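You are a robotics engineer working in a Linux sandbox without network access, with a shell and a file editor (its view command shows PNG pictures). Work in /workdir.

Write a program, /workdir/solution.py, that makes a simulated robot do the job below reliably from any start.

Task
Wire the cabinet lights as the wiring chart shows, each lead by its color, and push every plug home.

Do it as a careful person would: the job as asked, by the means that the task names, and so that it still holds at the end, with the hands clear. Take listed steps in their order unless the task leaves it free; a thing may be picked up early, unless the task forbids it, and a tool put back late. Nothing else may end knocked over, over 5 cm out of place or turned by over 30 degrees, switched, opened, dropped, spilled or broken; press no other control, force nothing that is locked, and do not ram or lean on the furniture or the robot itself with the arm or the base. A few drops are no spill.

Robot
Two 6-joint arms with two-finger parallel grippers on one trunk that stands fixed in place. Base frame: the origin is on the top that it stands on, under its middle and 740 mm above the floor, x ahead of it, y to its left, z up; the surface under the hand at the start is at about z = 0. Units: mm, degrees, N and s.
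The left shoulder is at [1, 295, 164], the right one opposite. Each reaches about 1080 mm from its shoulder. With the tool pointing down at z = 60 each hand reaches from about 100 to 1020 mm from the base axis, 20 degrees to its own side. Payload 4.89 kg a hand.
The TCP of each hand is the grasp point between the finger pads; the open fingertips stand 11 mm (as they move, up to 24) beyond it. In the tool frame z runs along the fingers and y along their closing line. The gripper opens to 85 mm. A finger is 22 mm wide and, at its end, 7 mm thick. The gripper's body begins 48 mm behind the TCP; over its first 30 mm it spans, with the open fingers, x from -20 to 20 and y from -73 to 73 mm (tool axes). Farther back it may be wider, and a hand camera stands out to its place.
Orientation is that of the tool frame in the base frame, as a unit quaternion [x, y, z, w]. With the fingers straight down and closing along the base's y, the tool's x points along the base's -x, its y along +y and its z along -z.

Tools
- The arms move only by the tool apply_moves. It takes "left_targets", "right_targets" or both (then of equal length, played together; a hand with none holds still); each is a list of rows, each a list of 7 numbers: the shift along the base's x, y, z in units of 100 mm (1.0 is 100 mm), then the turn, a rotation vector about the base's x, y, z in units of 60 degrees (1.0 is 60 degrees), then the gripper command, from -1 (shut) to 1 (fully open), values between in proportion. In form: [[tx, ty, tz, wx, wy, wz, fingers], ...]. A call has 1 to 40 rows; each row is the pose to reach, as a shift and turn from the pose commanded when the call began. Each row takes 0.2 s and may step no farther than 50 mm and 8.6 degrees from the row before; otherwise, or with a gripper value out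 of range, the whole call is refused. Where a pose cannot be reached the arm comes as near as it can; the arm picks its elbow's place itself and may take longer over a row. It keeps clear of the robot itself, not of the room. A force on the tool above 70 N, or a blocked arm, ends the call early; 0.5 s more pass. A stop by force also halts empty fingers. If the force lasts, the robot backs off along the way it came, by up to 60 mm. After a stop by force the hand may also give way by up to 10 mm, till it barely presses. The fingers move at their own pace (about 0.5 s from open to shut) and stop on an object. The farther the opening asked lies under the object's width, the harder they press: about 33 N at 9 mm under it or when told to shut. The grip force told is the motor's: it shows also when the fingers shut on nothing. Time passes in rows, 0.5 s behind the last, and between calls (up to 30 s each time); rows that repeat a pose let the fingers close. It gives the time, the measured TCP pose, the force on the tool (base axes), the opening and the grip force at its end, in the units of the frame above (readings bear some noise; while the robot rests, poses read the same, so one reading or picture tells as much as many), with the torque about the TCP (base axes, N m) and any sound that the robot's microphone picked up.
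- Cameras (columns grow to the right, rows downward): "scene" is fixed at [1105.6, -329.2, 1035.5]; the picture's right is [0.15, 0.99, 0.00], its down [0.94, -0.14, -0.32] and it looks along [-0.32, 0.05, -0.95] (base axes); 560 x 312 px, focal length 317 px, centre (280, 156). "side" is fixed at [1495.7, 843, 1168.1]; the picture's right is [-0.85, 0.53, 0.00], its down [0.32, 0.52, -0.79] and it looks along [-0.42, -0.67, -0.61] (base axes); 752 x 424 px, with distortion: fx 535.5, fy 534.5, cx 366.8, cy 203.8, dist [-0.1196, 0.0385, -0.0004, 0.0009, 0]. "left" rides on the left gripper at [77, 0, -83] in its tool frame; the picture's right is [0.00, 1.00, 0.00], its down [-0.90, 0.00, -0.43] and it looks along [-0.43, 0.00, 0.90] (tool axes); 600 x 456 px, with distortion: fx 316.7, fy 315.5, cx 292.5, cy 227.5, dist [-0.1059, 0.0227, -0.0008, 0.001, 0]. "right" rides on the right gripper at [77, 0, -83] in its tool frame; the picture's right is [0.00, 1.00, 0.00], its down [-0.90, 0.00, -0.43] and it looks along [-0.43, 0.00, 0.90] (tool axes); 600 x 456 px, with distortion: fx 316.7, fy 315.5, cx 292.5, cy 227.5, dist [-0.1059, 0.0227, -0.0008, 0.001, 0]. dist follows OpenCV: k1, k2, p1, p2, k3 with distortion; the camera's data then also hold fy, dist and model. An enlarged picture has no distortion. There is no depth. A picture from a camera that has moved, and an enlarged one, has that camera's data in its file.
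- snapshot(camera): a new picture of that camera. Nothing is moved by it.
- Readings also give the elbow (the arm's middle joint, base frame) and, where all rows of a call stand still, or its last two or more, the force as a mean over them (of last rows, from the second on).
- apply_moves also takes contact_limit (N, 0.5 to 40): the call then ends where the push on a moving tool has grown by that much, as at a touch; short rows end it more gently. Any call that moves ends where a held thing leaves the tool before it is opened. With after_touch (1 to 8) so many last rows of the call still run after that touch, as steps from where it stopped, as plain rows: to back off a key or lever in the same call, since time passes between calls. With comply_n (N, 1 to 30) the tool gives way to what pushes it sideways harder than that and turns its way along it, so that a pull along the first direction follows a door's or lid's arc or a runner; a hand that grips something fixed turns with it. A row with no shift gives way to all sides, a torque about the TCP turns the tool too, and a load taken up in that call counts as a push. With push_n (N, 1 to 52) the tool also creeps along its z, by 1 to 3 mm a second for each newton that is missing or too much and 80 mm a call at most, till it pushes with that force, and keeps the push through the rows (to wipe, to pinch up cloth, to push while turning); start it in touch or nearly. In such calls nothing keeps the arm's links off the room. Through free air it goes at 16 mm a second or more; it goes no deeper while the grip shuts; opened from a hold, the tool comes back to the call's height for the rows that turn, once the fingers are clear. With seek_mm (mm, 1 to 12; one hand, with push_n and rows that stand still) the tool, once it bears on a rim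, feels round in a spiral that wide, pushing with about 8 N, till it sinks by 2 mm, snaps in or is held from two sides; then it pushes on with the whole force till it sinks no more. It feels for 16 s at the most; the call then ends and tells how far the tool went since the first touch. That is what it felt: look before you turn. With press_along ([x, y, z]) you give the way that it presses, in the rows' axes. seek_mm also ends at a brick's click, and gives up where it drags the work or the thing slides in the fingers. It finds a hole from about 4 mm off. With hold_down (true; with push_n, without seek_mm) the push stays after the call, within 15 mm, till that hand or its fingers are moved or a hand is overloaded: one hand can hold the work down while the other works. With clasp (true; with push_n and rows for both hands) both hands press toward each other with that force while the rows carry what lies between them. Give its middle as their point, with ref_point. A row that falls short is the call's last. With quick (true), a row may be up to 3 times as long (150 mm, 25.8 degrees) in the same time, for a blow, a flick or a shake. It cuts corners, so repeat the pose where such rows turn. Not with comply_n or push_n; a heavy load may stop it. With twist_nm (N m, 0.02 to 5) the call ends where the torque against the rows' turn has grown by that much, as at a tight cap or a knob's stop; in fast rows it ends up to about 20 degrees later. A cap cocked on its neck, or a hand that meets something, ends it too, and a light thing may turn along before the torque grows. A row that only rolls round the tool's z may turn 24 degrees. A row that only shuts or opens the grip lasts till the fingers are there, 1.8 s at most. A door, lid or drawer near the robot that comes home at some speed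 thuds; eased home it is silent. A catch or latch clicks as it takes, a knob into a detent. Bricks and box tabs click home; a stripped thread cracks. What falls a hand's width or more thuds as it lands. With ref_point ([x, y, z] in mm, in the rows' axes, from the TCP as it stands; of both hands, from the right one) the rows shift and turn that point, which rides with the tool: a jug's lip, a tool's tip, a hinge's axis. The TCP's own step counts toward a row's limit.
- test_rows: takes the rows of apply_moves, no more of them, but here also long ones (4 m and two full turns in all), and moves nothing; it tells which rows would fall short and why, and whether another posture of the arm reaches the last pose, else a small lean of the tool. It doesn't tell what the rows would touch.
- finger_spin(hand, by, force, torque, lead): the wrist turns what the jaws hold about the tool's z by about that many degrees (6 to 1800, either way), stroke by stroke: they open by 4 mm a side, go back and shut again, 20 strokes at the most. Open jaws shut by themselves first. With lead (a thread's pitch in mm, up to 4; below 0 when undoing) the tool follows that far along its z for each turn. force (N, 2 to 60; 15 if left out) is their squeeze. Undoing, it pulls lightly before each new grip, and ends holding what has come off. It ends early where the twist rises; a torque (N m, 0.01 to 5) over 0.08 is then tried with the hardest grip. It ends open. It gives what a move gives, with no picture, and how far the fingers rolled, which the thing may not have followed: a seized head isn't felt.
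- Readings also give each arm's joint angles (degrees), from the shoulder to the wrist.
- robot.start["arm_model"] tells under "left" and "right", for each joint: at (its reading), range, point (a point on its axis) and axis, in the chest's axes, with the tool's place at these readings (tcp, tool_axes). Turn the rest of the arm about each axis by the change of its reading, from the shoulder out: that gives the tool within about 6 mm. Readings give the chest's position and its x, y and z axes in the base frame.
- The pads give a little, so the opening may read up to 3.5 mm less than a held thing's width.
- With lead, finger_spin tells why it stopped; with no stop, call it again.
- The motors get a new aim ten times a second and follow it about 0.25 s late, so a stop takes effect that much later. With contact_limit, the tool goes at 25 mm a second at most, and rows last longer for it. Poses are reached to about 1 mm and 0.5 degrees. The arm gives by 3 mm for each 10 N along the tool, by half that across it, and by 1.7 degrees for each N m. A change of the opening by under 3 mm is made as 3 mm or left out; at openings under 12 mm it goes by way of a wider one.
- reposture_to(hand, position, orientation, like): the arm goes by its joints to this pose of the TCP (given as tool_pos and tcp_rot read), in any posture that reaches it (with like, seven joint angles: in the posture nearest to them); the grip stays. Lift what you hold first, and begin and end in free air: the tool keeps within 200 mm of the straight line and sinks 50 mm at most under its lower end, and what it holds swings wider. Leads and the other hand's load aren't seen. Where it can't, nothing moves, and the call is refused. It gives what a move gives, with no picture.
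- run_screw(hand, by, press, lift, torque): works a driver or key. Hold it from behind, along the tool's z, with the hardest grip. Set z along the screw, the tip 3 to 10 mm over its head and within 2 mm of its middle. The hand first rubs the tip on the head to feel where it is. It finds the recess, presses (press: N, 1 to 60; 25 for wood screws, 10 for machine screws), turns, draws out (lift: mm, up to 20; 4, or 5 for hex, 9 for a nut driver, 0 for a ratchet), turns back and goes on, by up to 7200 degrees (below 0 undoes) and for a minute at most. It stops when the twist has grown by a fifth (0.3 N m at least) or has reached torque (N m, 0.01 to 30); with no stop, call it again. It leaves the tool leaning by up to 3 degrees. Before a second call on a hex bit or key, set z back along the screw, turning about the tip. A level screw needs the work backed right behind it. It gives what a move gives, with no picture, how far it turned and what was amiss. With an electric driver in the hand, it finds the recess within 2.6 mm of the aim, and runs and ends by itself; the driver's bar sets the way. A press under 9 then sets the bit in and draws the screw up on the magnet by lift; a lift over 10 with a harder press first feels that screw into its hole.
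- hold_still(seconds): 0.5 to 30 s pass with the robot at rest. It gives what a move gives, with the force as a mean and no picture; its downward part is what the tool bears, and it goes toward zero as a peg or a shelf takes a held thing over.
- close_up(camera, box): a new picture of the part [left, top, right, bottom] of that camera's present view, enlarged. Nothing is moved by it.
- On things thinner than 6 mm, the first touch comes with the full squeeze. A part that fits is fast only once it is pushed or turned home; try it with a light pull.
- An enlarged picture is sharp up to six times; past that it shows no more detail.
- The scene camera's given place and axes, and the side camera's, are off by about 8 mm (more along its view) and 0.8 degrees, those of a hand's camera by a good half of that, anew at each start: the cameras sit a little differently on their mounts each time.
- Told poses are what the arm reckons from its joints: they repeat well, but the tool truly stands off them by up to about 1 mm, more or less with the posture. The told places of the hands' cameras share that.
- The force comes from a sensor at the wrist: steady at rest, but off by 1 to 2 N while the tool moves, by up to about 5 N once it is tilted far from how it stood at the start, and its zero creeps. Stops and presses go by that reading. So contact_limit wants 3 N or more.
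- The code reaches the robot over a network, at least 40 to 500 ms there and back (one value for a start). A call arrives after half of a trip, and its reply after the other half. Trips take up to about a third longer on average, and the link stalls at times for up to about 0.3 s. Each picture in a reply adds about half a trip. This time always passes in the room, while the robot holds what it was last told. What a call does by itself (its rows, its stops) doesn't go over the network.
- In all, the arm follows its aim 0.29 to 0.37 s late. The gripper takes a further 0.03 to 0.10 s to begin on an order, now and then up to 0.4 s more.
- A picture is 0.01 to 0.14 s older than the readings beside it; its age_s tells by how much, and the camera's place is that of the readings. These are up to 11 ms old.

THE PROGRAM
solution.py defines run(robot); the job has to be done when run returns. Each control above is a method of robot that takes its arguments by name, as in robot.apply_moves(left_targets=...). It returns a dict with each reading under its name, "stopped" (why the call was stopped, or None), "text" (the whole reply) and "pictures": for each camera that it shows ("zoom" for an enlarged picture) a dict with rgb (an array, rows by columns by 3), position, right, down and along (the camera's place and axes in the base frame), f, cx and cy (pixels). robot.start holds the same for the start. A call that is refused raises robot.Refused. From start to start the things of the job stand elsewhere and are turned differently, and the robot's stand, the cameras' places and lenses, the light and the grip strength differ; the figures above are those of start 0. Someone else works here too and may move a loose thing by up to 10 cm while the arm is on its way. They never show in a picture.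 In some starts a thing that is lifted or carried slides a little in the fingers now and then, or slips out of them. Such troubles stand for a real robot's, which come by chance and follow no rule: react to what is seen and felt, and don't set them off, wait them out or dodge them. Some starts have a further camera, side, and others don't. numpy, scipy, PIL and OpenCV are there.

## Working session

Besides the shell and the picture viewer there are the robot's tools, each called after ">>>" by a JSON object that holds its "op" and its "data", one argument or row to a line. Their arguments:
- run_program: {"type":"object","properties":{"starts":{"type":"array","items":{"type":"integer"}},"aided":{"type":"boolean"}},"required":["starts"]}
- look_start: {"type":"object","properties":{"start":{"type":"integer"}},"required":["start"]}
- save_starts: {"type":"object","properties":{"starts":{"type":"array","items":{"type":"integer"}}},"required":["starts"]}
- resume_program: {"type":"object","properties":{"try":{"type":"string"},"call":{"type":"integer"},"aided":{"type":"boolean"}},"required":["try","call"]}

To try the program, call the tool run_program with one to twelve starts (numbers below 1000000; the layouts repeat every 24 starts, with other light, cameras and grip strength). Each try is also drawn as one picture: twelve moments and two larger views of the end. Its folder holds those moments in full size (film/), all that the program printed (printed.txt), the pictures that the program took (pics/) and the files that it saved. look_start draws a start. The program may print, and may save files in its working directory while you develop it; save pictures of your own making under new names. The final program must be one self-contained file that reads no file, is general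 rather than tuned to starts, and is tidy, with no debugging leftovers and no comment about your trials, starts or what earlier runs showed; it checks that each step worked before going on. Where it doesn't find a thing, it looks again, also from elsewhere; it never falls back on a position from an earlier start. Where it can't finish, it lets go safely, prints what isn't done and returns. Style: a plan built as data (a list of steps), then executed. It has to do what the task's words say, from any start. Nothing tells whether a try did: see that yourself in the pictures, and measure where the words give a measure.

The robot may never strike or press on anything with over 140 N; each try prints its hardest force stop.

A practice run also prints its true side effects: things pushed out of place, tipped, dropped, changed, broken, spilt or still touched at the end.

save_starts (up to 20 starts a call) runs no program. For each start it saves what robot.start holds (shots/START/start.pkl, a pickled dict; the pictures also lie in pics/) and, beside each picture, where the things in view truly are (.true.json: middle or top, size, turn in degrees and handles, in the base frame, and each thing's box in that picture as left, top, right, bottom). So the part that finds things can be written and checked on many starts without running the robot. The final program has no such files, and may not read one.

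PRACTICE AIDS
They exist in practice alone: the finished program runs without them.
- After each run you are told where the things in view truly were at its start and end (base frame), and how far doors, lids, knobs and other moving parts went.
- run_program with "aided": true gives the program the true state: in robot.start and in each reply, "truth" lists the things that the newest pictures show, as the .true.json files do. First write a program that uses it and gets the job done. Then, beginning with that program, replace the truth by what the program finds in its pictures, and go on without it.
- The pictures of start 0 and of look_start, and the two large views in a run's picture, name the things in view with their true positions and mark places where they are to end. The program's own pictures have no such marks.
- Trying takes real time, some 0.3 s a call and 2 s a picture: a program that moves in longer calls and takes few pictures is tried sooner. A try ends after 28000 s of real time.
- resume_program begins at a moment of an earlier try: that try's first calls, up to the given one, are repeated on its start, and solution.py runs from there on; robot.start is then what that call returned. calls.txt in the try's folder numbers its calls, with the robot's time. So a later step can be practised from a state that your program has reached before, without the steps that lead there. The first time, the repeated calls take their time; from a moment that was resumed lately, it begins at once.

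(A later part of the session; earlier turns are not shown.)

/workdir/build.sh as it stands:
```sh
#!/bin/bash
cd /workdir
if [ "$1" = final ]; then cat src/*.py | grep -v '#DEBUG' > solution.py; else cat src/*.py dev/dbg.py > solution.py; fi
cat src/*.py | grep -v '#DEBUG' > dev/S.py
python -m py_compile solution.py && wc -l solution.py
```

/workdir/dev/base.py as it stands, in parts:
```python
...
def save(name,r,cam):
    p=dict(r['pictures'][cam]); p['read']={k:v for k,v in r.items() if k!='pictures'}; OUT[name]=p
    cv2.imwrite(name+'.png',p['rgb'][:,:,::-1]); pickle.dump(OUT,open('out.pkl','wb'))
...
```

```bash
cd /workdir && python -c "
from PIL import Image
ims=[Image.open('runs/029_start319/pics/%s_right.png'%n).convert('RGB') for n in ('104','113','116','126')]
W=Image.new('RGB',(1200,912))
for i,m in enumerate(ims): W.paste(m,((i%2)*600,(i//2)*456))
W.save('dev/v319.png')
"; cat runs/029_start319/printed.txt | head -20; ls runs/029_start323/pics | grep png | tr '\n' ' '
```

```text
Plan: red lead into IN; red lead into SUPPLY; yellow lead into RANGE; yellow lead into 1; blue lead into 2; blue lead into SINK; green lead into 3; green lead into PANTRY
blue lead into SINK: the plug slipped out
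blue lead into SINK: the plug has to be gripped anew, in a better place
All plugs are home.
000_left.png 000_right.png 000_scene.png 000_side.png 005_right.png 007_right.png 010_right.png 013_right.png 015_right.png 018_right.png 021_right.png 024_right.png 027_right.png 034_zoom.png 043_right.png 050_zoom.png 058_right.png 066_zoom.png 074_right.png 081_zoom.png 089_right.png 096_zoom.png 104_right.png 110_zoom.png 117_right.png 120_right.png 129_right.png 131_right.png 137_zoom.png 144_right.png 147_right.png 153_zoom.png 160_right.png 162_right.png 
```

View /workdir/dev/v319.png

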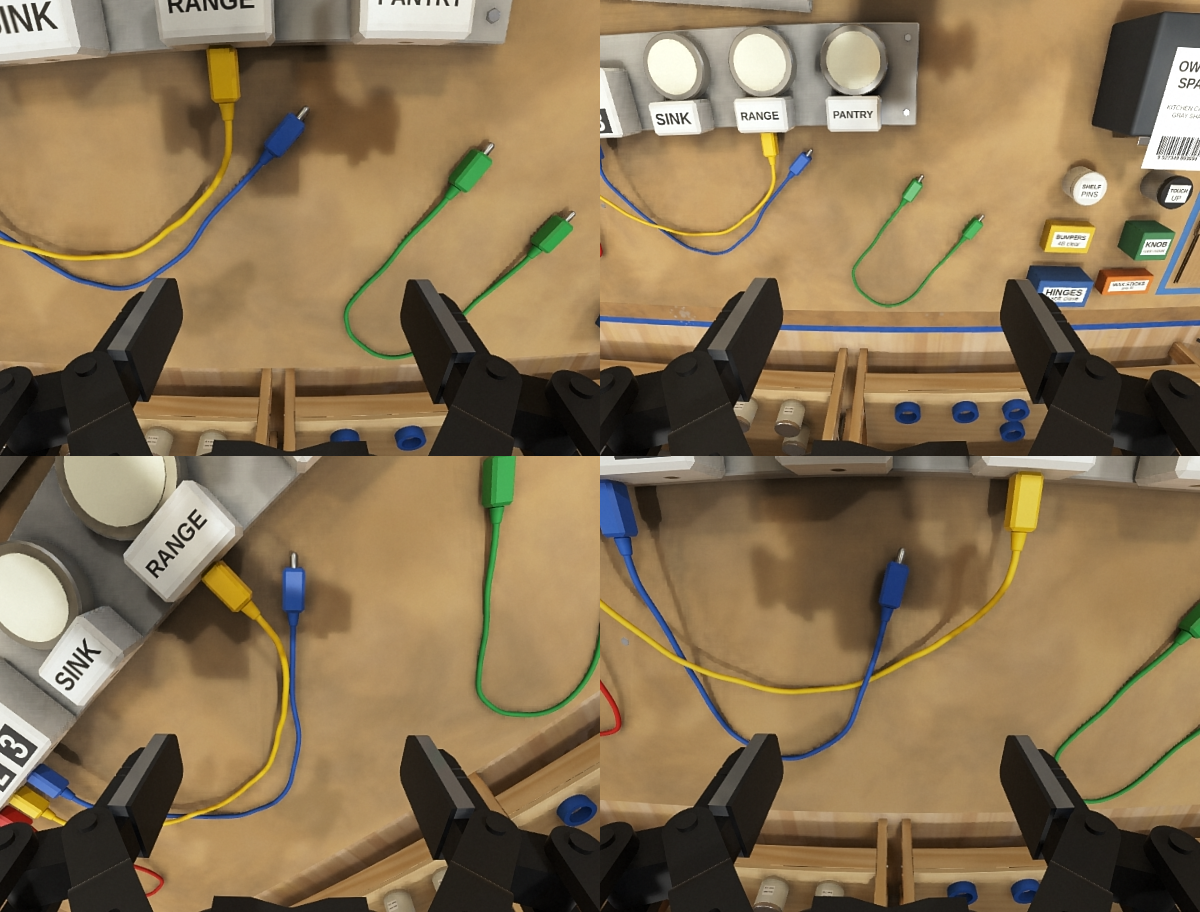

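>>> {"op": "run_program", "data": {
  "starts": [324,325,326,327,328,329,330,331,332,333,334,335]
}}

```text
start 324: the program ran to its end; ended at 300 s after 121 calls; force stops 0; side effects: none; picture: runs/030_start324/film.png
truly, at the start (base frame, mm): red light lead middle [836.0, -777.0, 3.0]; red plug middle [718.0, -760.0, 7.0], turned 58.0 degrees; red plug middle [768.0, -678.0, 7.0], turned 58.0 degrees; yellow light lead middle [830.0, -545.0, 3.0]; yellow plug middle [711.0, -559.0, 7.0], turned 73.0 degrees; yellow plug middle [739.0, -467.0, 7.0], turned 73.0 degrees; blue light lead middle [939.0, -347.0, 3.0]; blue plug middle [823.0, -376.0, 7.0], turned 80.0 degrees; blue plug middle [839.0, -281.0, 7.0], turned 80.0 degrees; green light lead middle [911.0, -102.0, 3.0]; green plug middle [795.0, -133.0, 7.0], turned 81.0 degrees; green plug middle [810.0, -38.0, 7.0], turned 81.0 degrees; wiring chart middle [463.0, -512.0, 133.0], turned 89.0 degrees; contents label middle [660.0, 95.0, 75.0], turned 90.0 degrees; label feeder middle [634.0, 95.0, 38.0], turned 90.0 degrees
truly, at the end (base frame, mm): red light lead middle [813.0, -679.0, 18.0]; red plug middle [705.0, -730.0, 36.0], turned 90.0 degrees; red plug middle [705.0, -632.0, 36.0], turned 90.0 degrees; yellow light lead middle [792.0, -464.0, 17.0]; yellow plug middle [705.0, -594.0, 36.0], turned 90.0 degrees; yellow plug middle [704.0, -335.0, 36.0], turned 90.0 degrees; blue light lead middle [811.0, -494.0, 17.0]; blue plug middle [704.0, -556.0, 36.0], turned 90.0 degrees; blue plug middle [704.0, -430.0, 36.0], turned 90.0 degrees; green light lead middle [788.0, -380.0, 23.0]; green plug middle [704.0, -518.0, 36.0], turned 90.0 degrees; green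 plug middle [704.0, -240.0, 36.0], turned 90.0 degrees; carton leaflet middle [476.0, 445.0, 133.0], turned 90.0 degrees
Plan: yellow lead into RANGE; yellow lead into 1; red lead into IN; red lead into SUPPLY; blue lead into 2; blue lead into SINK; green lead into 3; green lead into PANTRY
All plugs are home.

start 325: the program ran to its end; ended at 328 s after 125 calls; force stops 0; side effects: none; picture: runs/030_start325/film.png
truly, at the start (base frame, mm): red light lead middle [936.0, -522.0, 3.0]; red plug middle [821.0, -560.0, 7.0], turned 85.0 degrees; red plug middle [831.0, -464.0, 7.0], turned 85.0 degrees; yellow light lead middle [849.0, -433.0, 3.0]; yellow plug middle [750.0, -500.0, 7.0], turned 101.0 degrees; yellow plug middle [732.0, -406.0, 7.0], turned 101.0 degrees; blue light lead middle [876.0, -208.0, 3.0]; blue plug middle [787.0, -288.0, 7.0], turned 108.0 degrees; blue plug middle [757.0, -197.0, 7.0], turned 108.0 degrees; green light lead middle [857.0, -80.0, 3.0]; green plug middle [757.0, -145.0, 7.0], turned 99.0 degrees; green plug middle [741.0, -50.0, 7.0], turned 99.0 degrees; wiring chart middle [479.0, -458.0, 133.0], turned 93.0 degrees; carton leaflet middle [476.0, 495.0, 133.0], turned 90.0 degrees; parts carton front top flap middle [686.0, 410.0, 2.0], turned to 0.0 degrees (shut 90.0, open 0.0); parts carton left top flap middle [690.0, 375.0, 9.0], turned to 0.0 degrees (shut 90.0, open 0.0)
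truly, at the end (base frame, mm): red light lead middle [813.0, -632.0, 18.0]; red plug middle [705.0, -680.0, 36.0], turned 90.0 degrees; red plug middle [705.0, -582.0, 36.0], turned 90.0 degrees; yellow light lead middle [792.0, -415.0, 17.0]; yellow plug middle [705.0, -544.0, 36.0], turned 90.0 degrees; yellow plug middle [704.0, -285.0, 36.0], turned 90.0 degrees; blue light lead middle [811.0, -443.0, 17.0]; blue plug middle [704.0, -506.0, 36.0], turned 90.0 degrees; blue plug middle [704.0, -380.0, 36.0], turned 90.0 degrees; green light lead middle [788.0, -330.0, 23.0]; green plug middle [705.0, -468.0, 36.0], turned 90.0 degrees; green plug middle [704.0, -190.0, 36.0], turned 90.0 degrees; carton leaflet middle [476.0, 495.0, 133.0], turned 90.0 degrees; contents label middle [660.0, 145.0, 75.0], turned 90.0 degrees; wiring chart middle [479.0, -458.0, 133.0], turned 93.0 degrees
truly, parts that move: parts carton front top flap turns from 90 (shut) to 0 (open) degrees: 0 at the start, 0 to 0 on the way, 0 at the end; parts carton left top flap turns from 90 (shut) to 0 (open) degrees: 0 at the start, 0 to 0 on the way, 0 at the end
Plan: red lead into SUPPLY; red lead into IN; yellow lead into 1; blue lead into 2; yellow lead into RANGE; blue lead into SINK; green lead into 3; green lead into PANTRY
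All plugs are home.

start 326: the program ran to its end; ended at 310 s after 124 calls; force stops 0; side effects: none; picture: runs/030_start326/film.png
truly, at the start (base frame, mm): red light lead middle [860.0, -610.0, 3.0]; red plug middle [741.0, -623.0, 7.0], turned 73.0 degrees; red plug middle [769.0, -531.0, 7.0], turned 73.0 degrees; yellow light lead middle [843.0, -410.0, 3.0]; yellow plug middle [743.0, -467.0, 7.0], turned 101.0 degrees; yellow plug middle [725.0, -373.0, 7.0], turned 101.0 degrees; blue light lead middle [957.0, -338.0, 2.0]; blue plug middle [838.0, -354.0, 7.0], turned 74.0 degrees; blue plug middle [865.0, -261.0, 7.0], turned 74.0 degrees; green light lead middle [858.0, -182.0, 3.0]; green plug middle [740.0, -166.0, 7.0], turned 59.0 degrees; green plug middle [789.0, -84.0, 7.0], turned 59.0 degrees; wiring chart middle [450.0, -516.0, 133.0], turned 93.0 degrees; contents label middle [660.0, 145.0, 75.0], turned 90.0 degrees; label feeder middle [634.0, 145.0, 38.0], turned 90.0 degrees; shelf pin tub middle [755.0, 85.0, 17.0], turned 90.0 degrees
truly, at the end (base frame, mm): red light lead middle [813.0, -632.0, 18.0]; red plug middle [705.0, -680.0, 36.0], turned 90.0 degrees; red plug middle [704.0, -582.0, 36.0], turned 90.0 degrees; yellow light lead middle [793.0, -416.0, 20.0]; yellow plug middle [704.0, -544.0, 36.0], turned 90.0 degrees; yellow plug middle [704.0, -285.0, 36.0], turned 90.0 degrees; blue light lead middle [811.0, -446.0, 16.0]; blue plug middle [704.0, -506.0, 36.0], turned 90.0 degrees; blue plug middle [705.0, -380.0, 36.0], turned 90.0 degrees; green light lead middle [788.0, -330.0, 21.0]; green plug middle [704.0, -468.0, 36.0], turned 90.0 degrees; green plug middle [705.0,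 -190.0, 35.0], turned 90.0 degrees; carton leaflet middle [476.0, 495.0, 133.0], turned 90.0 degrees; contents label middle [660.0, 145.0, 75.0], turned 90.0 degrees
Plan: red lead into SUPPLY; red lead into IN; yellow lead into RANGE; yellow lead into 1; blue lead into 2; blue lead into SINK; green lead into 3; green lead into PANTRY
All plugs are home.

start 327: the program ran to its end; ended at 309 s after 135 calls; force stops 0; side effects: none; picture: runs/030_start327/film.png
truly, at the start (base frame, mm): red light lead middle [827.0, -727.0, 3.0]; red plug middle [719.0, -778.0, 7.0], turned 92.0 degrees; red plug middle [716.0, -682.0, 7.0], turned 92.0 degrees; yellow light lead middle [839.0, -580.0, 3.0]; yellow plug middle [719.0, -572.0, 7.0], turned 63.0 degrees; yellow plug middle [763.0, -487.0, 7.0], turned 63.0 degrees; blue light lead middle [892.0, -402.0, 3.0]; blue plug middle [774.0, -420.0, 7.0], turned 75.0 degrees; blue plug middle [798.0, -328.0, 7.0], turned 75.0 degrees; green light lead middle [715.0, -77.0, 3.0]; green plug middle [624.0, -156.0, 7.0], turned 107.0 degrees; green plug middle [596.0, -64.0, 7.0], turned 107.0 degrees; wiring chart middle [425.0, -553.0, 133.0], turned 100.0 degrees; contents label middle [660.0, 95.0, 75.0], turned 90.0 degrees; label feeder middle [634.0, 95.0, 38.0], turned 90.0 degrees; shelf pin tub middle [755.0, 35.0, 17.0], turned 90.0 degrees
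truly, at the end (base frame, mm): red light lead middle [813.0, -679.0, 18.0]; red plug middle [705.0, -730.0, 36.0], turned 90.0 degrees; red plug middle [705.0, -632.0, 36.0], turned 90.0 degrees; yellow light lead middle [793.0, -465.0, 21.0]; yellow plug middle [705.0, -594.0, 35.0], turned 90.0 degrees; yellow plug middle [704.0, -335.0, 36.0], turned 90.0 degrees; blue light lead middle [811.0, -491.0, 17.0]; blue plug middle [704.0, -556.0, 36.0], turned 90.0 degrees; blue plug middle [704.0, -430.0, 36.0], turned 90.0 degrees; green light lead middle [789.0, -380.0, 24.0]; green plug middle [705.0, -518.0, 36.0], turned 90.0 degrees; green plug middle [704.0, -240.0, 36.0], turned 90.0 degrees; carton leaflet middle [476.0, 445.0, 133.0], turned 90.0 degrees
Plan: yellow lead into 1; red lead into IN; red lead into SUPPLY; blue lead into 2; blue lead into SINK; yellow lead into RANGE; green lead into 3; green lead into PANTRY
green lead into 3: the plug has to be gripped anew, in a better place
All plugs are home.

start 328: the program ran to its end; ended at 305 s after 123 calls; force stops 0; side effects: none; picture: runs/030_start328/film.png
truly, at the start (base frame, mm): red light lead middle [894.0, -611.0, 3.0]; red plug middle [781.0, -653.0, 7.0], turned 87.0 degrees; red plug middle [787.0, -557.0, 7.0], turned 87.0 degrees; yellow light lead middle [941.0, -413.0, 3.0]; yellow plug middle [851.0, -492.0, 7.0], turned 108.0 degrees; yellow plug middle [821.0, -401.0, 7.0], turned 108.0 degrees; blue light lead middle [901.0, -276.0, 3.0]; blue plug middle [781.0, -273.0, 7.0], turned 65.0 degrees; blue plug middle [822.0, -186.0, 7.0], turned 65.0 degrees; green light lead middle [793.0, 69.0, 3.0]; green plug middle [719.0, -12.0, 7.0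], turned 123.0 degrees; green plug middle [666.0, 68.0, 7.0], turned 123.0 degrees; wiring chart middle [507.0, -423.0, 133.0], turned 100.0 degrees; contents label middle [710.0, 195.0, 75.0], turned 90.0 degrees; label feeder middle [684.0, 195.0, 38.0], turned 90.0 degrees
truly, at the end (base frame, mm): red light lead middle [863.0, -579.0, 18.0]; red plug middle [755.0, -630.0, 36.0], turned 90.0 degrees; red plug middle [754.0, -532.0, 36.0], turned 90.0 degrees; yellow light lead middle [843.0, -365.0, 21.0]; yellow plug middle [754.0, -494.0, 36.0], turned 90.0 degrees; yellow plug middle [754.0, -235.0, 36.0], turned 90.0 degrees; blue light lead middle [861.0, -390.0, 17.0]; blue plug middle [754.0, -456.0, 36.0], turned 90.0 degrees; blue plug middle [754.0, -330.0, 36.0], turned 90.0 degrees; green light lead middle [838.0, -283.0, 25.0]; green plug middle [754.0, -418.0, 36.0], turned 90.0 degrees; green plug middle [754.0, -140.0, 36.0], turned 90.0 degrees
Plan: yellow lead into 1; red lead into IN; red lead into SUPPLY; blue lead into 2; blue lead into SINK; yellow lead into RANGE; green lead into 3; green lead into PANTRY
All plugs are home.

start 329: the program ran to its end; ended at 325 s after 124 calls; force stops 0; side effects: none; picture: runs/030_start329/film.png
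truly, at the start (base frame, mm): red light lead middle [973.0, -428.0, 3.0]; red plug middle [879.0, -498.0, 7.0], turned 98.0 degrees; red plug middle [853.0, -405.0, 7.0], turned 103.0 degrees; yellow light lead middle [972.0, -424.0, 6.0]; yellow plug middle [835.0, -448.0, 7.0], turned 82.0 degrees; yellow plug middle [898.0, -353.0, 11.0], turned 84.0 degrees; blue light lead middle [900.0, -297.0, 3.0]; blue plug middle [782.0, -277.0, 7.0], turned 57.0 degrees; blue plug middle [835.0, -197.0, 7.0], turned 57.0 degrees; green light lead middle [857.0, 35.0, 3.0]; green plug middle [752.0, -24.0, 7.0], turned 96.0 degrees; green plug middle [743.0, 72.0, 7.0], turned 96.0 degrees; wiring chart middle [490.0, -461.0, 133.0], turned 76.0 degrees; contents label middle [710.0, 195.0, 75.0], turned 90.0 degrees; label feeder middle [684.0, 195.0, 38.0], turned 90.0 degrees; shelf pin tub middle [805.0, 135.0, 17.0], turned 90.0 degrees
truly, at the end (base frame, mm): red light lead middle [849.0, -543.0, 19.0]; red plug middle [755.0, -630.0, 36.0], turned 90.0 degrees; red plug middle [754.0, -532.0, 36.0], turned 90.0 degrees; yellow light lead middle [840.0, -377.0, 25.0]; yellow plug middle [754.0, -494.0, 36.0], turned 90.0 degrees; yellow plug middle [754.0, -235.0, 36.0], turned 90.0 degrees; blue light lead middle [861.0, -394.0, 18.0]; blue plug middle [754.0, -456.0, 36.0], turned 90.0 degrees; blue plug middle [754.0, -330.0, 36.0], turned 90.0 degrees; green light lead middle [839.0, -280.0, 25.0]; green plug middle [755.0, -418.0, 35.0], turned 90.0 degrees; green plug middle [754.0, -140.0, 36.0], turned 90.0 degrees
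Plan: red lead into SUPPLY; red lead into IN; yellow lead into 1; blue lead into 2; blue lead into SINK; yellow lead into RANGE; green lead into 3; green lead into PANTRY
All plugs are home.

start 330: the program ran to its end; ended at 280 s after 122 calls; force stops 0; side effects: none; picture: runs/030_start330/film.png
truly, at the start (base frame, mm): red light lead middle [953.0, -642.0, 3.0]; red plug middle [835.0, -660.0, 7.0], turned 75.0 degrees; red plug middle [859.0, -567.0, 7.0], turned 75.0 degrees; yellow light lead middle [895.0, -499.0, 3.0]; yellow plug middle [784.0, -543.0, 7.0], turned 88.0 degrees; yellow plug middle [787.0, -447.0, 7.0], turned 88.0 degrees; blue light lead middle [968.0, -308.0, 3.0]; blue plug middle [861.0, -361.0, 7.0], turned 93.0 degrees; blue plug middle [856.0, -265.0, 7.0], turned 93.0 degrees; green light lead middle [961.0, -60.0, 3.0]; green plug middle [867.0, -135.0, 7.0], turned 105.0 degrees; green plug middle [843.0, -42.0, 7.0], turned 105.0 degrees; wiring chart middle [497.0, -460.0, 133.0], turned 77.0 degrees; contents label middle [710.0, 145.0, 75.0], turned 90.0 degrees; label feeder middle [684.0, 145.0, 38.0], turned 90.0 degrees; shelf pin tub middle [805.0, 85.0, 17.0], turned 90.0 degrees
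truly, at the end (base frame, mm): red light lead middle [862.0, -633.0, 18.0]; red plug middle [754.0, -680.0, 36.0], turned 90.0 degrees; red plug middle [754.0, -582.0, 36.0], turned 90.0 degrees; yellow light lead middle [843.0, -415.0, 20.0]; yellow plug middle [754.0, -544.0, 36.0], turned 91.0 degrees; yellow plug middle [754.0, -285.0, 36.0], turned 89.0 degrees; blue light lead middle [861.0, -445.0, 17.0]; blue plug middle [754.0, -506.0, 36.0], turned 90.0 degrees; blue plug middle [754.0, -380.0, 36.0], turned 90.0 degrees; green light lead middle [838.0, -330.0, 23.0]; green plug middle [754.0, -468.0, 36.0], turned 90.0 degrees; green plug middle [754.0, -190.0, 36.0], turned 90.0 degrees; carton leaflet middle [526.0, 495.0, 133.0], turned 90.0 degrees
Plan: yellow lead into RANGE; yellow lead into 1; red lead into SUPPLY; red lead into IN; blue lead into 2; blue lead into SINK; green lead into 3; green lead into PANTRY
All plugs are home.

start 331: the program ran to its end; ended at 294 s after 123 calls; force stops 0; side effects: none; picture: runs/030_start331/film.png
truly, at the start (base frame, mm): red light lead middle [961.0, -509.0, 3.0]; red plug middle [841.0, -514.0, 7.0], turned 69.0 degrees; red plug middle [876.0, -424.0, 7.0], turned 69.0 degrees; yellow light lead middle [891.0, -346.0, 3.0]; yellow plug middle [776.0, -379.0, 7.0], turned 82.0 degrees; yellow plug middle [788.0, -284.0, 7.0], turned 82.0 degrees; blue light lead middle [954.0, -160.0, 3.0]; blue plug middle [854.0, -226.0, 7.0], turned 100.0 degrees; blue plug middle [838.0, -131.0, 7.0], turned 100.0 degrees; green light lead middle [916.0, 72.0, 3.0]; green plug middle [830.0, -11.0, 7.0], turned 110.0 degrees; green plug middle [797.0, 79.0, 7.0], turned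 110.0 degrees; wiring chart middle [490.0, -396.0, 133.0], turned 81.0 degrees; contents label middle [710.0, 245.0, 75.0], turned 90.0 degrees; label feeder middle [684.0, 245.0, 38.0], turned 90.0 degrees; shelf pin tub middle [805.0, 185.0, 17.0], turned 90.0 degrees
truly, at the end (base frame, mm): red light lead middle [862.0, -532.0, 19.0]; red plug middle [754.0, -580.0, 36.0], turned 90.0 degrees; red plug middle [754.0, -482.0, 36.0], turned 90.0 degrees; yellow light lead middle [842.0, -315.0, 18.0]; yellow plug middle [754.0, -444.0, 36.0], turned 90.0 degrees; yellow plug middle [754.0, -185.0, 36.0], turned 90.0 degrees; blue light lead middle [861.0, -344.0, 17.0]; blue plug middle [754.0, -406.0, 36.0], turned 90.0 degrees; blue plug middle [754.0, -280.0, 36.0], turned 90.0 degrees; green light lead middle [838.0, -230.0, 23.0]; green plug middle [754.0, -368.0, 36.0], turned 90.0 degrees; green plug middle [754.0, -90.0, 36.0], turned 90.0 degrees
Plan: red lead into SUPPLY; red lead into IN; yellow lead into RANGE; yellow lead into 1; blue lead into 2; blue lead into SINK; green lead into 3; green lead into PANTRY
All plugs are home.

start 332: the program ran to its end; ended at 283 s after 124 calls; force stops 0; side effects: none; picture: runs/030_start332/film.png
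truly, at the start (base frame, mm): red light lead middle [858.0, -657.0, 3.0]; red plug middle [742.0, -687.0, 7.0], turned 81.0 degrees; red plug middle [757.0, -592.0, 7.0], turned 81.0 degrees; yellow light lead middle [851.0, -518.0, 3.0]; yellow plug middle [734.0, -544.0, 7.0], turned 79.0 degrees; yellow plug middle [752.0, -450.0, 7.0], turned 79.0 degrees; blue light lead middle [916.0, -338.0, 1.0]; blue plug middle [803.0, -380.0, 7.0], turned 87.0 degrees; blue plug middle [809.0, -284.0, 7.0], turned 87.0 degrees; green light lead middle [927.0, -174.0, 0.0]; green plug middle [823.0, -232.0, 7.0], turned 95.0 degrees; green plug middle [814.0, -136.0, 7.0], turned 95.0 degrees; contents label middle [610.0, 95.0, 75.0], turned 90.0 degrees; label feeder middle [584.0, 95.0, 38.0], turned 90.0 degrees; shelf pin tub middle [705.0, 35.0, 17.0], turned 90.0 degrees; touch-up paint jar middle [705.0, 145.0, 21.0], turned 90.0 degrees
truly, at the end (base frame, mm): red light lead middle [762.0, -682.0, 18.0]; red plug middle [654.0, -730.0, 36.0], turned 90.0 degrees; red plug middle [654.0, -632.0, 36.0], turned 90.0 degrees; yellow light lead middle [743.0, -465.0, 20.0]; yellow plug middle [654.0, -594.0, 36.0], turned 91.0 degrees; yellow plug middle [654.0, -335.0, 36.0], turned 89.0 degrees; blue light lead middle [761.0, -495.0, 17.0]; blue plug middle [654.0, -556.0, 36.0], turned 90.0 degrees; blue plug middle [654.0, -430.0, 36.0], turned 90.0 degrees; green light lead middle [738.0, -380.0, 23.0]; green plug middle [654.0, -518.0, 36.0], turned 90.0 degrees; green plug middle [654.0, -240.0, 36.0], turned 90.0 degrees; carton leaflet middle [434.0, 442.0, 133.0], turned 92.0 degrees; contents label middle [610.0, 95.0, 75.0], turned 90.0 degrees
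Plan: red lead into SUPPLY; red lead into IN; yellow lead into RANGE; yellow lead into 1; blue lead into 2; blue lead into SINK; green lead into 3; green lead into PANTRY
All plugs are home.

start 333: the program ran to its end; ended at 307 s after 125 calls; force stops 0; side effects: none; picture: runs/030_start333/film.png
truly, at the start (base frame, mm): red light lead middle [864.0, -578.0, 3.0]; red plug middle [776.0, -660.0, 7.0], turned 109.0 degrees; red plug middle [745.0, -569.0, 7.0], turned 109.0 degrees; yellow light lead middle [924.0, -541.0, 4.0]; yellow plug middle [821.0, -603.0, 7.0], turned 99.0 degrees; yellow plug middle [810.0, -508.0, 7.0], turned 98.0 degrees; blue light lead middle [831.0, -273.0, 3.0]; blue plug middle [713.0, -292.0, 7.0], turned 75.0 degrees; blue plug middle [737.0, -199.0, 7.0], turned 75.0 degrees; green light lead middle [984.0, -103.0, -1.0]; green plug middle [881.0, -164.0, 7.0], turned 97.0 degrees; green plug middle [870.0, -68.0, 7.0], turned 97.0 degrees; wiring chart middle [447.0, -457.0, 133.0], turned 82.0 degrees; contents label middle [660.0, 145.0, 75.0], turned 90.0 degrees; label feeder middle [634.0, 145.0, 38.0], turned 90.0 degrees; shelf pin tub middle [755.0, 85.0, 17.0], turned 90.0 degrees
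truly, at the end (base frame, mm): red light lead middle [813.0, -629.0, 18.0]; red plug middle [705.0, -680.0, 36.0], turned 90.0 degrees; red plug middle [705.0, -582.0, 36.0], turned 90.0 degrees; yellow light lead middle [793.0, -415.0, 21.0]; yellow plug middle [705.0, -544.0, 35.0], turned 90.0 degrees; yellow plug middle [704.0, -285.0, 36.0], turned 90.0 degrees; blue light lead middle [811.0, -441.0, 17.0]; blue plug middle [705.0, -506.0, 36.0], turned 90.0 degrees; blue plug middle [704.0, -380.0, 36.0], turned 90.0 degrees; green light lead middle [789.0, -330.0, 25.0]; green plug middle [704.0, -468.0, 36.0], turned 90.0 degrees; green plug middle [704.0, -190.0, 36.0], turned 90.0 degrees; carton leaflet middle [476.0, 495.0, 133.0], turned 90.0 degrees; contents label middle [660.0, 145.0, 75.0], turned 90.0 degrees
Plan: red lead into IN; yellow lead into 1; red lead into SUPPLY; blue lead into 2; blue lead into SINK; yellow lead into RANGE; green lead into 3; green lead into PANTRY
All plugs are home.

start 334: the program ran to its end; ended at 337 s after 125 calls; force stops 0; side effects: none; picture: runs/030_start334/film.png
truly, at the start (base frame, mm): red light lead middle [807.0, -640.0, 3.0]; red plug middle [690.0, -663.0, 7.0], turned 79.0 degrees; red plug middle [709.0, -569.0, 7.0], turned 77.0 degrees; yellow light lead middle [838.0, -537.0, 3.0]; yellow plug middle [720.0, -509.0, 7.0], turned 53.0 degrees; yellow plug middle [780.0, -433.0, 7.0], turned 52.0 degrees; blue light lead middle [785.0, -210.0, 3.0]; blue plug middle [692.0, -286.0, 7.0], turned 105.0 degrees; blue plug middle [667.0, -193.0, 7.0], turned 105.0 degrees; green light lead middle [720.0, -62.0, 3.0]; green plug middle [604.0, -90.0, 7.0], turned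 80.0 degrees; green plug middle [620.0, 4.0, 7.0], turned 80.0 degrees; contents label middle [610.0, 145.0, 75.0], turned 90.0 degrees; label feeder middle [584.0, 145.0, 38.0], turned 90.0 degrees; wiring chart middle [419.0, -425.0, 133.0], turned 96.0 degrees; shelf pin tub middle [705.0, 85.0, 17.0], turned 90.0 degrees
truly, at the end (base frame, mm): red light lead middle [762.0, -632.0, 18.0]; red plug middle [654.0, -680.0, 36.0], turned 90.0 degrees; red plug middle [654.0, -582.0, 36.0], turned 90.0 degrees; yellow light lead middle [743.0, -415.0, 21.0]; yellow plug middle [654.0, -544.0, 36.0], turned 90.0 degrees; yellow plug middle [654.0, -285.0, 36.0], turned 90.0 degrees; blue light lead middle [761.0, -441.0, 17.0]; blue plug middle [654.0, -506.0, 36.0], turned 90.0 degrees; blue plug middle [654.0, -380.0, 36.0], turned 90.0 degrees; green light lead middle [738.0, -330.0, 24.0]; green plug middle [654.0, -468.0, 36.0], turned 90.0 degrees; green plug middle [654.0, -190.0, 36.0], turned 90.0 degrees; carton leaflet middle [437.0, 490.0, 133.0], turned 93.0 degrees; contents label middle [610.0, 145.0, 75.0], turned 90.0 degrees; label feeder middle [584.0, 145.0, 38.0], turned 90.0 degrees; wiring chart middle [419.0, -425.0, 133.0], turned 96.0 degrees
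Plan: red lead into SUPPLY; red lead into IN; yellow lead into 1; blue lead into 2; blue lead into SINK; yellow lead into RANGE; green lead into 3; green lead into PANTRY
All plugs are home.

start 335: the program ran to its end; ended at 296 s after 123 calls; force stops 0; side effects: none; picture: runs/030_start335/film.png
truly, at the start (base frame, mm): red light lead middle [947.0, -653.0, 3.0]; red plug middle [833.0, -691.0, 7.0], turned 85.0 degrees; red plug middle [842.0, -596.0, 7.0], turned 85.0 degrees; yellow light lead middle [934.0, -360.0, 4.0]; yellow plug middle [851.0, -447.0, 7.0], turned 113.0 degrees; yellow plug middle [815.0, -358.0, 7.0], turned 113.0 degrees; blue light lead middle [969.0, -262.0, 4.0]; blue plug middle [857.0, -278.0, 7.0], turned 71.0 degrees; blue plug middle [869.0, -189.0, 7.0], turned 72.0 degrees; green light lead middle [964.0, -61.0, 3.0]; green plug middle [848.0, -30.0, 7.0], turned 51.0 degrees; green plug middle [908.0, 45.0, 7.0], turned 51.0 degrees; wiring chart middle [566.0, -496.0, 133.0], turned 90.0 degrees; contents label middle [760.0, 195.0, 75.0], turned 90.0 degrees; label feeder middle [734.0, 195.0, 38.0], turned 90.0 degrees
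truly, at the end (base frame, mm): red light lead middle [912.0, -579.0, 18.0]; red plug middle [804.0, -630.0, 36.0], turned 90.0 degrees; red plug middle [804.0, -532.0, 36.0], turned 90.0 degrees; yellow light lead middle [892.0, -364.0, 17.0]; yellow plug middle [804.0, -494.0, 36.0], turned 90.0 degrees; yellow plug middle [804.0, -235.0, 36.0], turned 90.0 degrees; blue light lead middle [911.0, -394.0, 18.0]; blue plug middle [804.0, -456.0, 36.0], turned 90.0 degrees; blue plug middle [804.0, -330.0, 36.0], turned 90.0 degrees; green light lead middle [888.0, -280.0, 23.0]; green plug middle [804.0, -418.0, 36.0], turned 90.0 degrees; green plug middle [804.0, -140.0, 36.0], turned 90.0 degrees; wiring chart middle [566.0, -496.0, 133.0], turned 90.0 degrees
Plan: yellow lead into RANGE; yellow lead into 1; red lead into IN; red lead into SUPPLY; blue lead into 2; blue lead into SINK; green lead into 3; green lead into PANTRY
All plugs are home.
```

View /workdir/runs/030_start329/film.png

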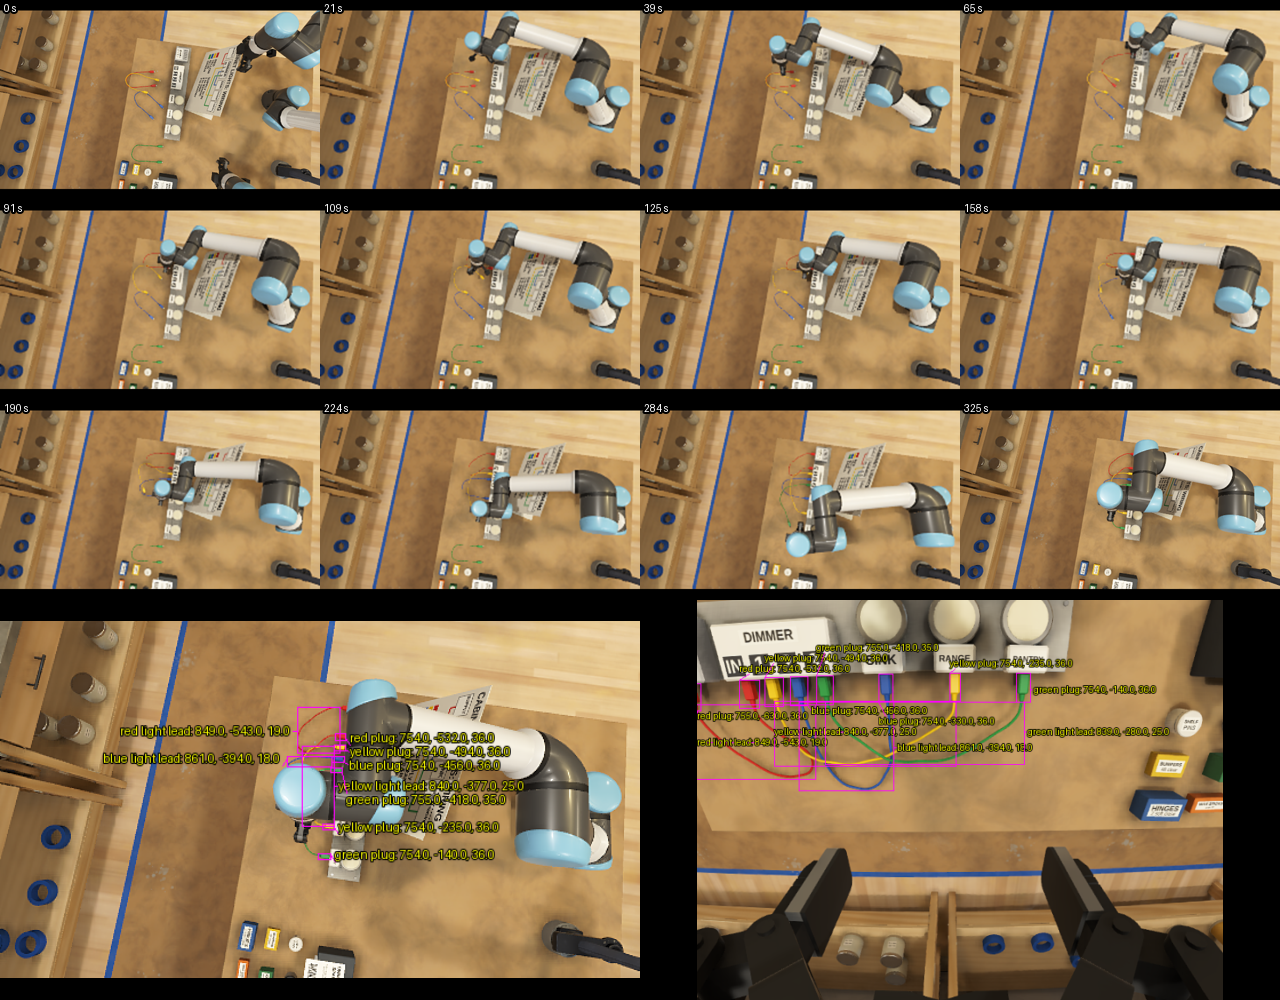

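```bash
cd /workdir && cmp solution.py keep/v029_final.py && ./build.sh
```

```text
1353 solution.py
```

>>> {"op": "run_program", "data": {
  "starts": [319,323],
  "aided": true
}}

```text
start 319: the program ran to its end; ended at 323 s after 121 calls; force stops 0; side effects: none; picture: runs/031_start319/film.png
truly, at the start (base frame, mm): red light lead middle [832.0, -705.0, 3.0]; red plug middle [712.0, -700.0, 7.0], turned 64.0 degrees; red plug middle [754.0, -614.0, 7.0], turned 64.0 degrees; yellow light lead middle [829.0, -507.0, 3.0]; yellow plug middle [711.0, -489.0, 7.0], turned 58.0 degrees; yellow plug middle [761.0, -408.0, 7.0], turned 58.0 degrees; blue light lead middle [852.0, -299.0, 3.0]; blue plug middle [741.0, -345.0, 7.0], turned 89.0 degrees; blue plug middle [743.0, -249.0, 7.0], turned 89.0 degrees; green light lead middle [886.0, -145.0, 3.0]; green plug middle [768.0, -126.0, 7.0], turned 57.0 degrees; green plug middle [820.0, -45.0, 7.0], turned 57.0 degrees; wiring chart middle [458.0, -435.0, 133.0], turned 84.0 degrees; contents label middle [660.0, 145.0, 75.0], turned 90.0 degrees
truly, at the end (base frame, mm): red light lead middle [813.0, -629.0, 18.0]; red plug middle [705.0, -680.0, 36.0], turned 90.0 degrees; red plug middle [705.0, -582.0, 36.0], turned 90.0 degrees; yellow light lead middle [793.0, -415.0, 20.0]; yellow plug middle [705.0, -544.0, 36.0], turned 90.0 degrees; yellow plug middle [704.0, -285.0, 36.0], turned 90.0 degrees; blue light lead middle [811.0, -443.0, 16.0]; blue plug middle [704.0, -506.0, 36.0], turned 90.0 degrees; blue plug middle [704.0, -380.0, 36.0], turned 90.0 degrees; green light lead middle [788.0, -330.0, 23.0]; green plug middle [704.0, -468.0, 36.0], turned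 90.0 degrees; green plug middle [704.0, -190.0, 36.0], turned 90.0 degrees; carton leaflet middle [476.0, 495.0, 133.0], turned 90.0 degrees; contents label middle [660.0, 145.0, 75.0], turned 90.0 degrees
Plan: red lead into IN; red lead into SUPPLY; yellow lead into RANGE; yellow lead into 1; blue lead into 2; blue lead into SINK; green lead into 3; green lead into PANTRY
All plugs are home.
time 323.1 calls 121

start 323: the program ran to its end; ended at 300 s after 124 calls; force stops 0; side effects: none; picture: runs/031_start323/film.png
truly, at the start (base frame, mm): red light lead middle [777.0, -581.0, 3.0]; red plug middle [668.0, -633.0, 7.0], turned 92.0 degrees; red plug middle [665.0, -537.0, 7.0], turned 92.0 degrees; yellow light lead middle [838.0, -413.0, 3.0]; yellow plug middle [751.0, -495.0, 7.0], turned 110.0 degrees; yellow plug middle [718.0, -405.0, 7.0], turned 110.0 degrees; blue light lead middle [820.0, -206.0, 3.0]; blue plug middle [733.0, -288.0, 7.0], turned 109.0 degrees; blue plug middle [701.0, -198.0, 7.0], turned 109.0 degrees; green light lead middle [878.0, -129.0, 4.0]; green plug middle [773.0, -186.0, 7.0], turned 94.0 degrees; green plug middle [765.0, -90.0, 7.0], turned 95.0 degrees; contents label middle [610.0, 145.0, 75.0], turned 90.0 degrees; label feeder middle [584.0, 145.0, 38.0], turned 90.0 degrees; wiring chart middle [430.0, -459.0, 133.0], turned 87.0 degrees; shelf pin tub middle [705.0, 85.0, 17.0], turned 90.0 degrees
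truly, at the end (base frame, mm): red light lead middle [762.0, -632.0, 18.0]; red plug middle [654.0, -680.0, 36.0], turned 90.0 degrees; red plug middle [654.0, -582.0, 36.0], turned 90.0 degrees; yellow light lead middle [742.0, -416.0, 17.0]; yellow plug middle [654.0, -544.0, 36.0], turned 90.0 degrees; yellow plug middle [654.0, -285.0, 36.0], turned 90.0 degrees; blue light lead middle [760.0, -435.0, 17.0]; blue plug middle [654.0, -506.0, 36.0], turned 90.0 degrees; blue plug middle [654.0, -380.0, 36.0], turned 90.0 degrees; green light lead middle [738.0, -330.0, 23.0]; green plug middle [654.0, -468.0, 36.0], turned 90.0 degrees; green plug middle [654.0, -190.0, 36.0], turned 90.0 degrees; carton leaflet middle [439.0, 488.0, 133.0], turned 94.0 degrees; contents label middle [610.0, 145.0, 75.0], turned 90.0 degrees; label feeder middle [584.0, 145.0, 38.0], turned 90.0 degrees; wiring chart middle [430.0, -459.0, 133.0], turned 87.0 degrees
Plan: red lead into SUPPLY; red lead into IN; yellow lead into 1; blue lead into 2; yellow lead into RANGE; blue lead into SINK; green lead into 3; green lead into PANTRY
All plugs are home.
time 299.9 calls 124
```

```bash
cd /workdir && ./build.sh final && cmp solution.py keep/v029_final.py && echo same
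```

```text
1277 solution.py
same
```

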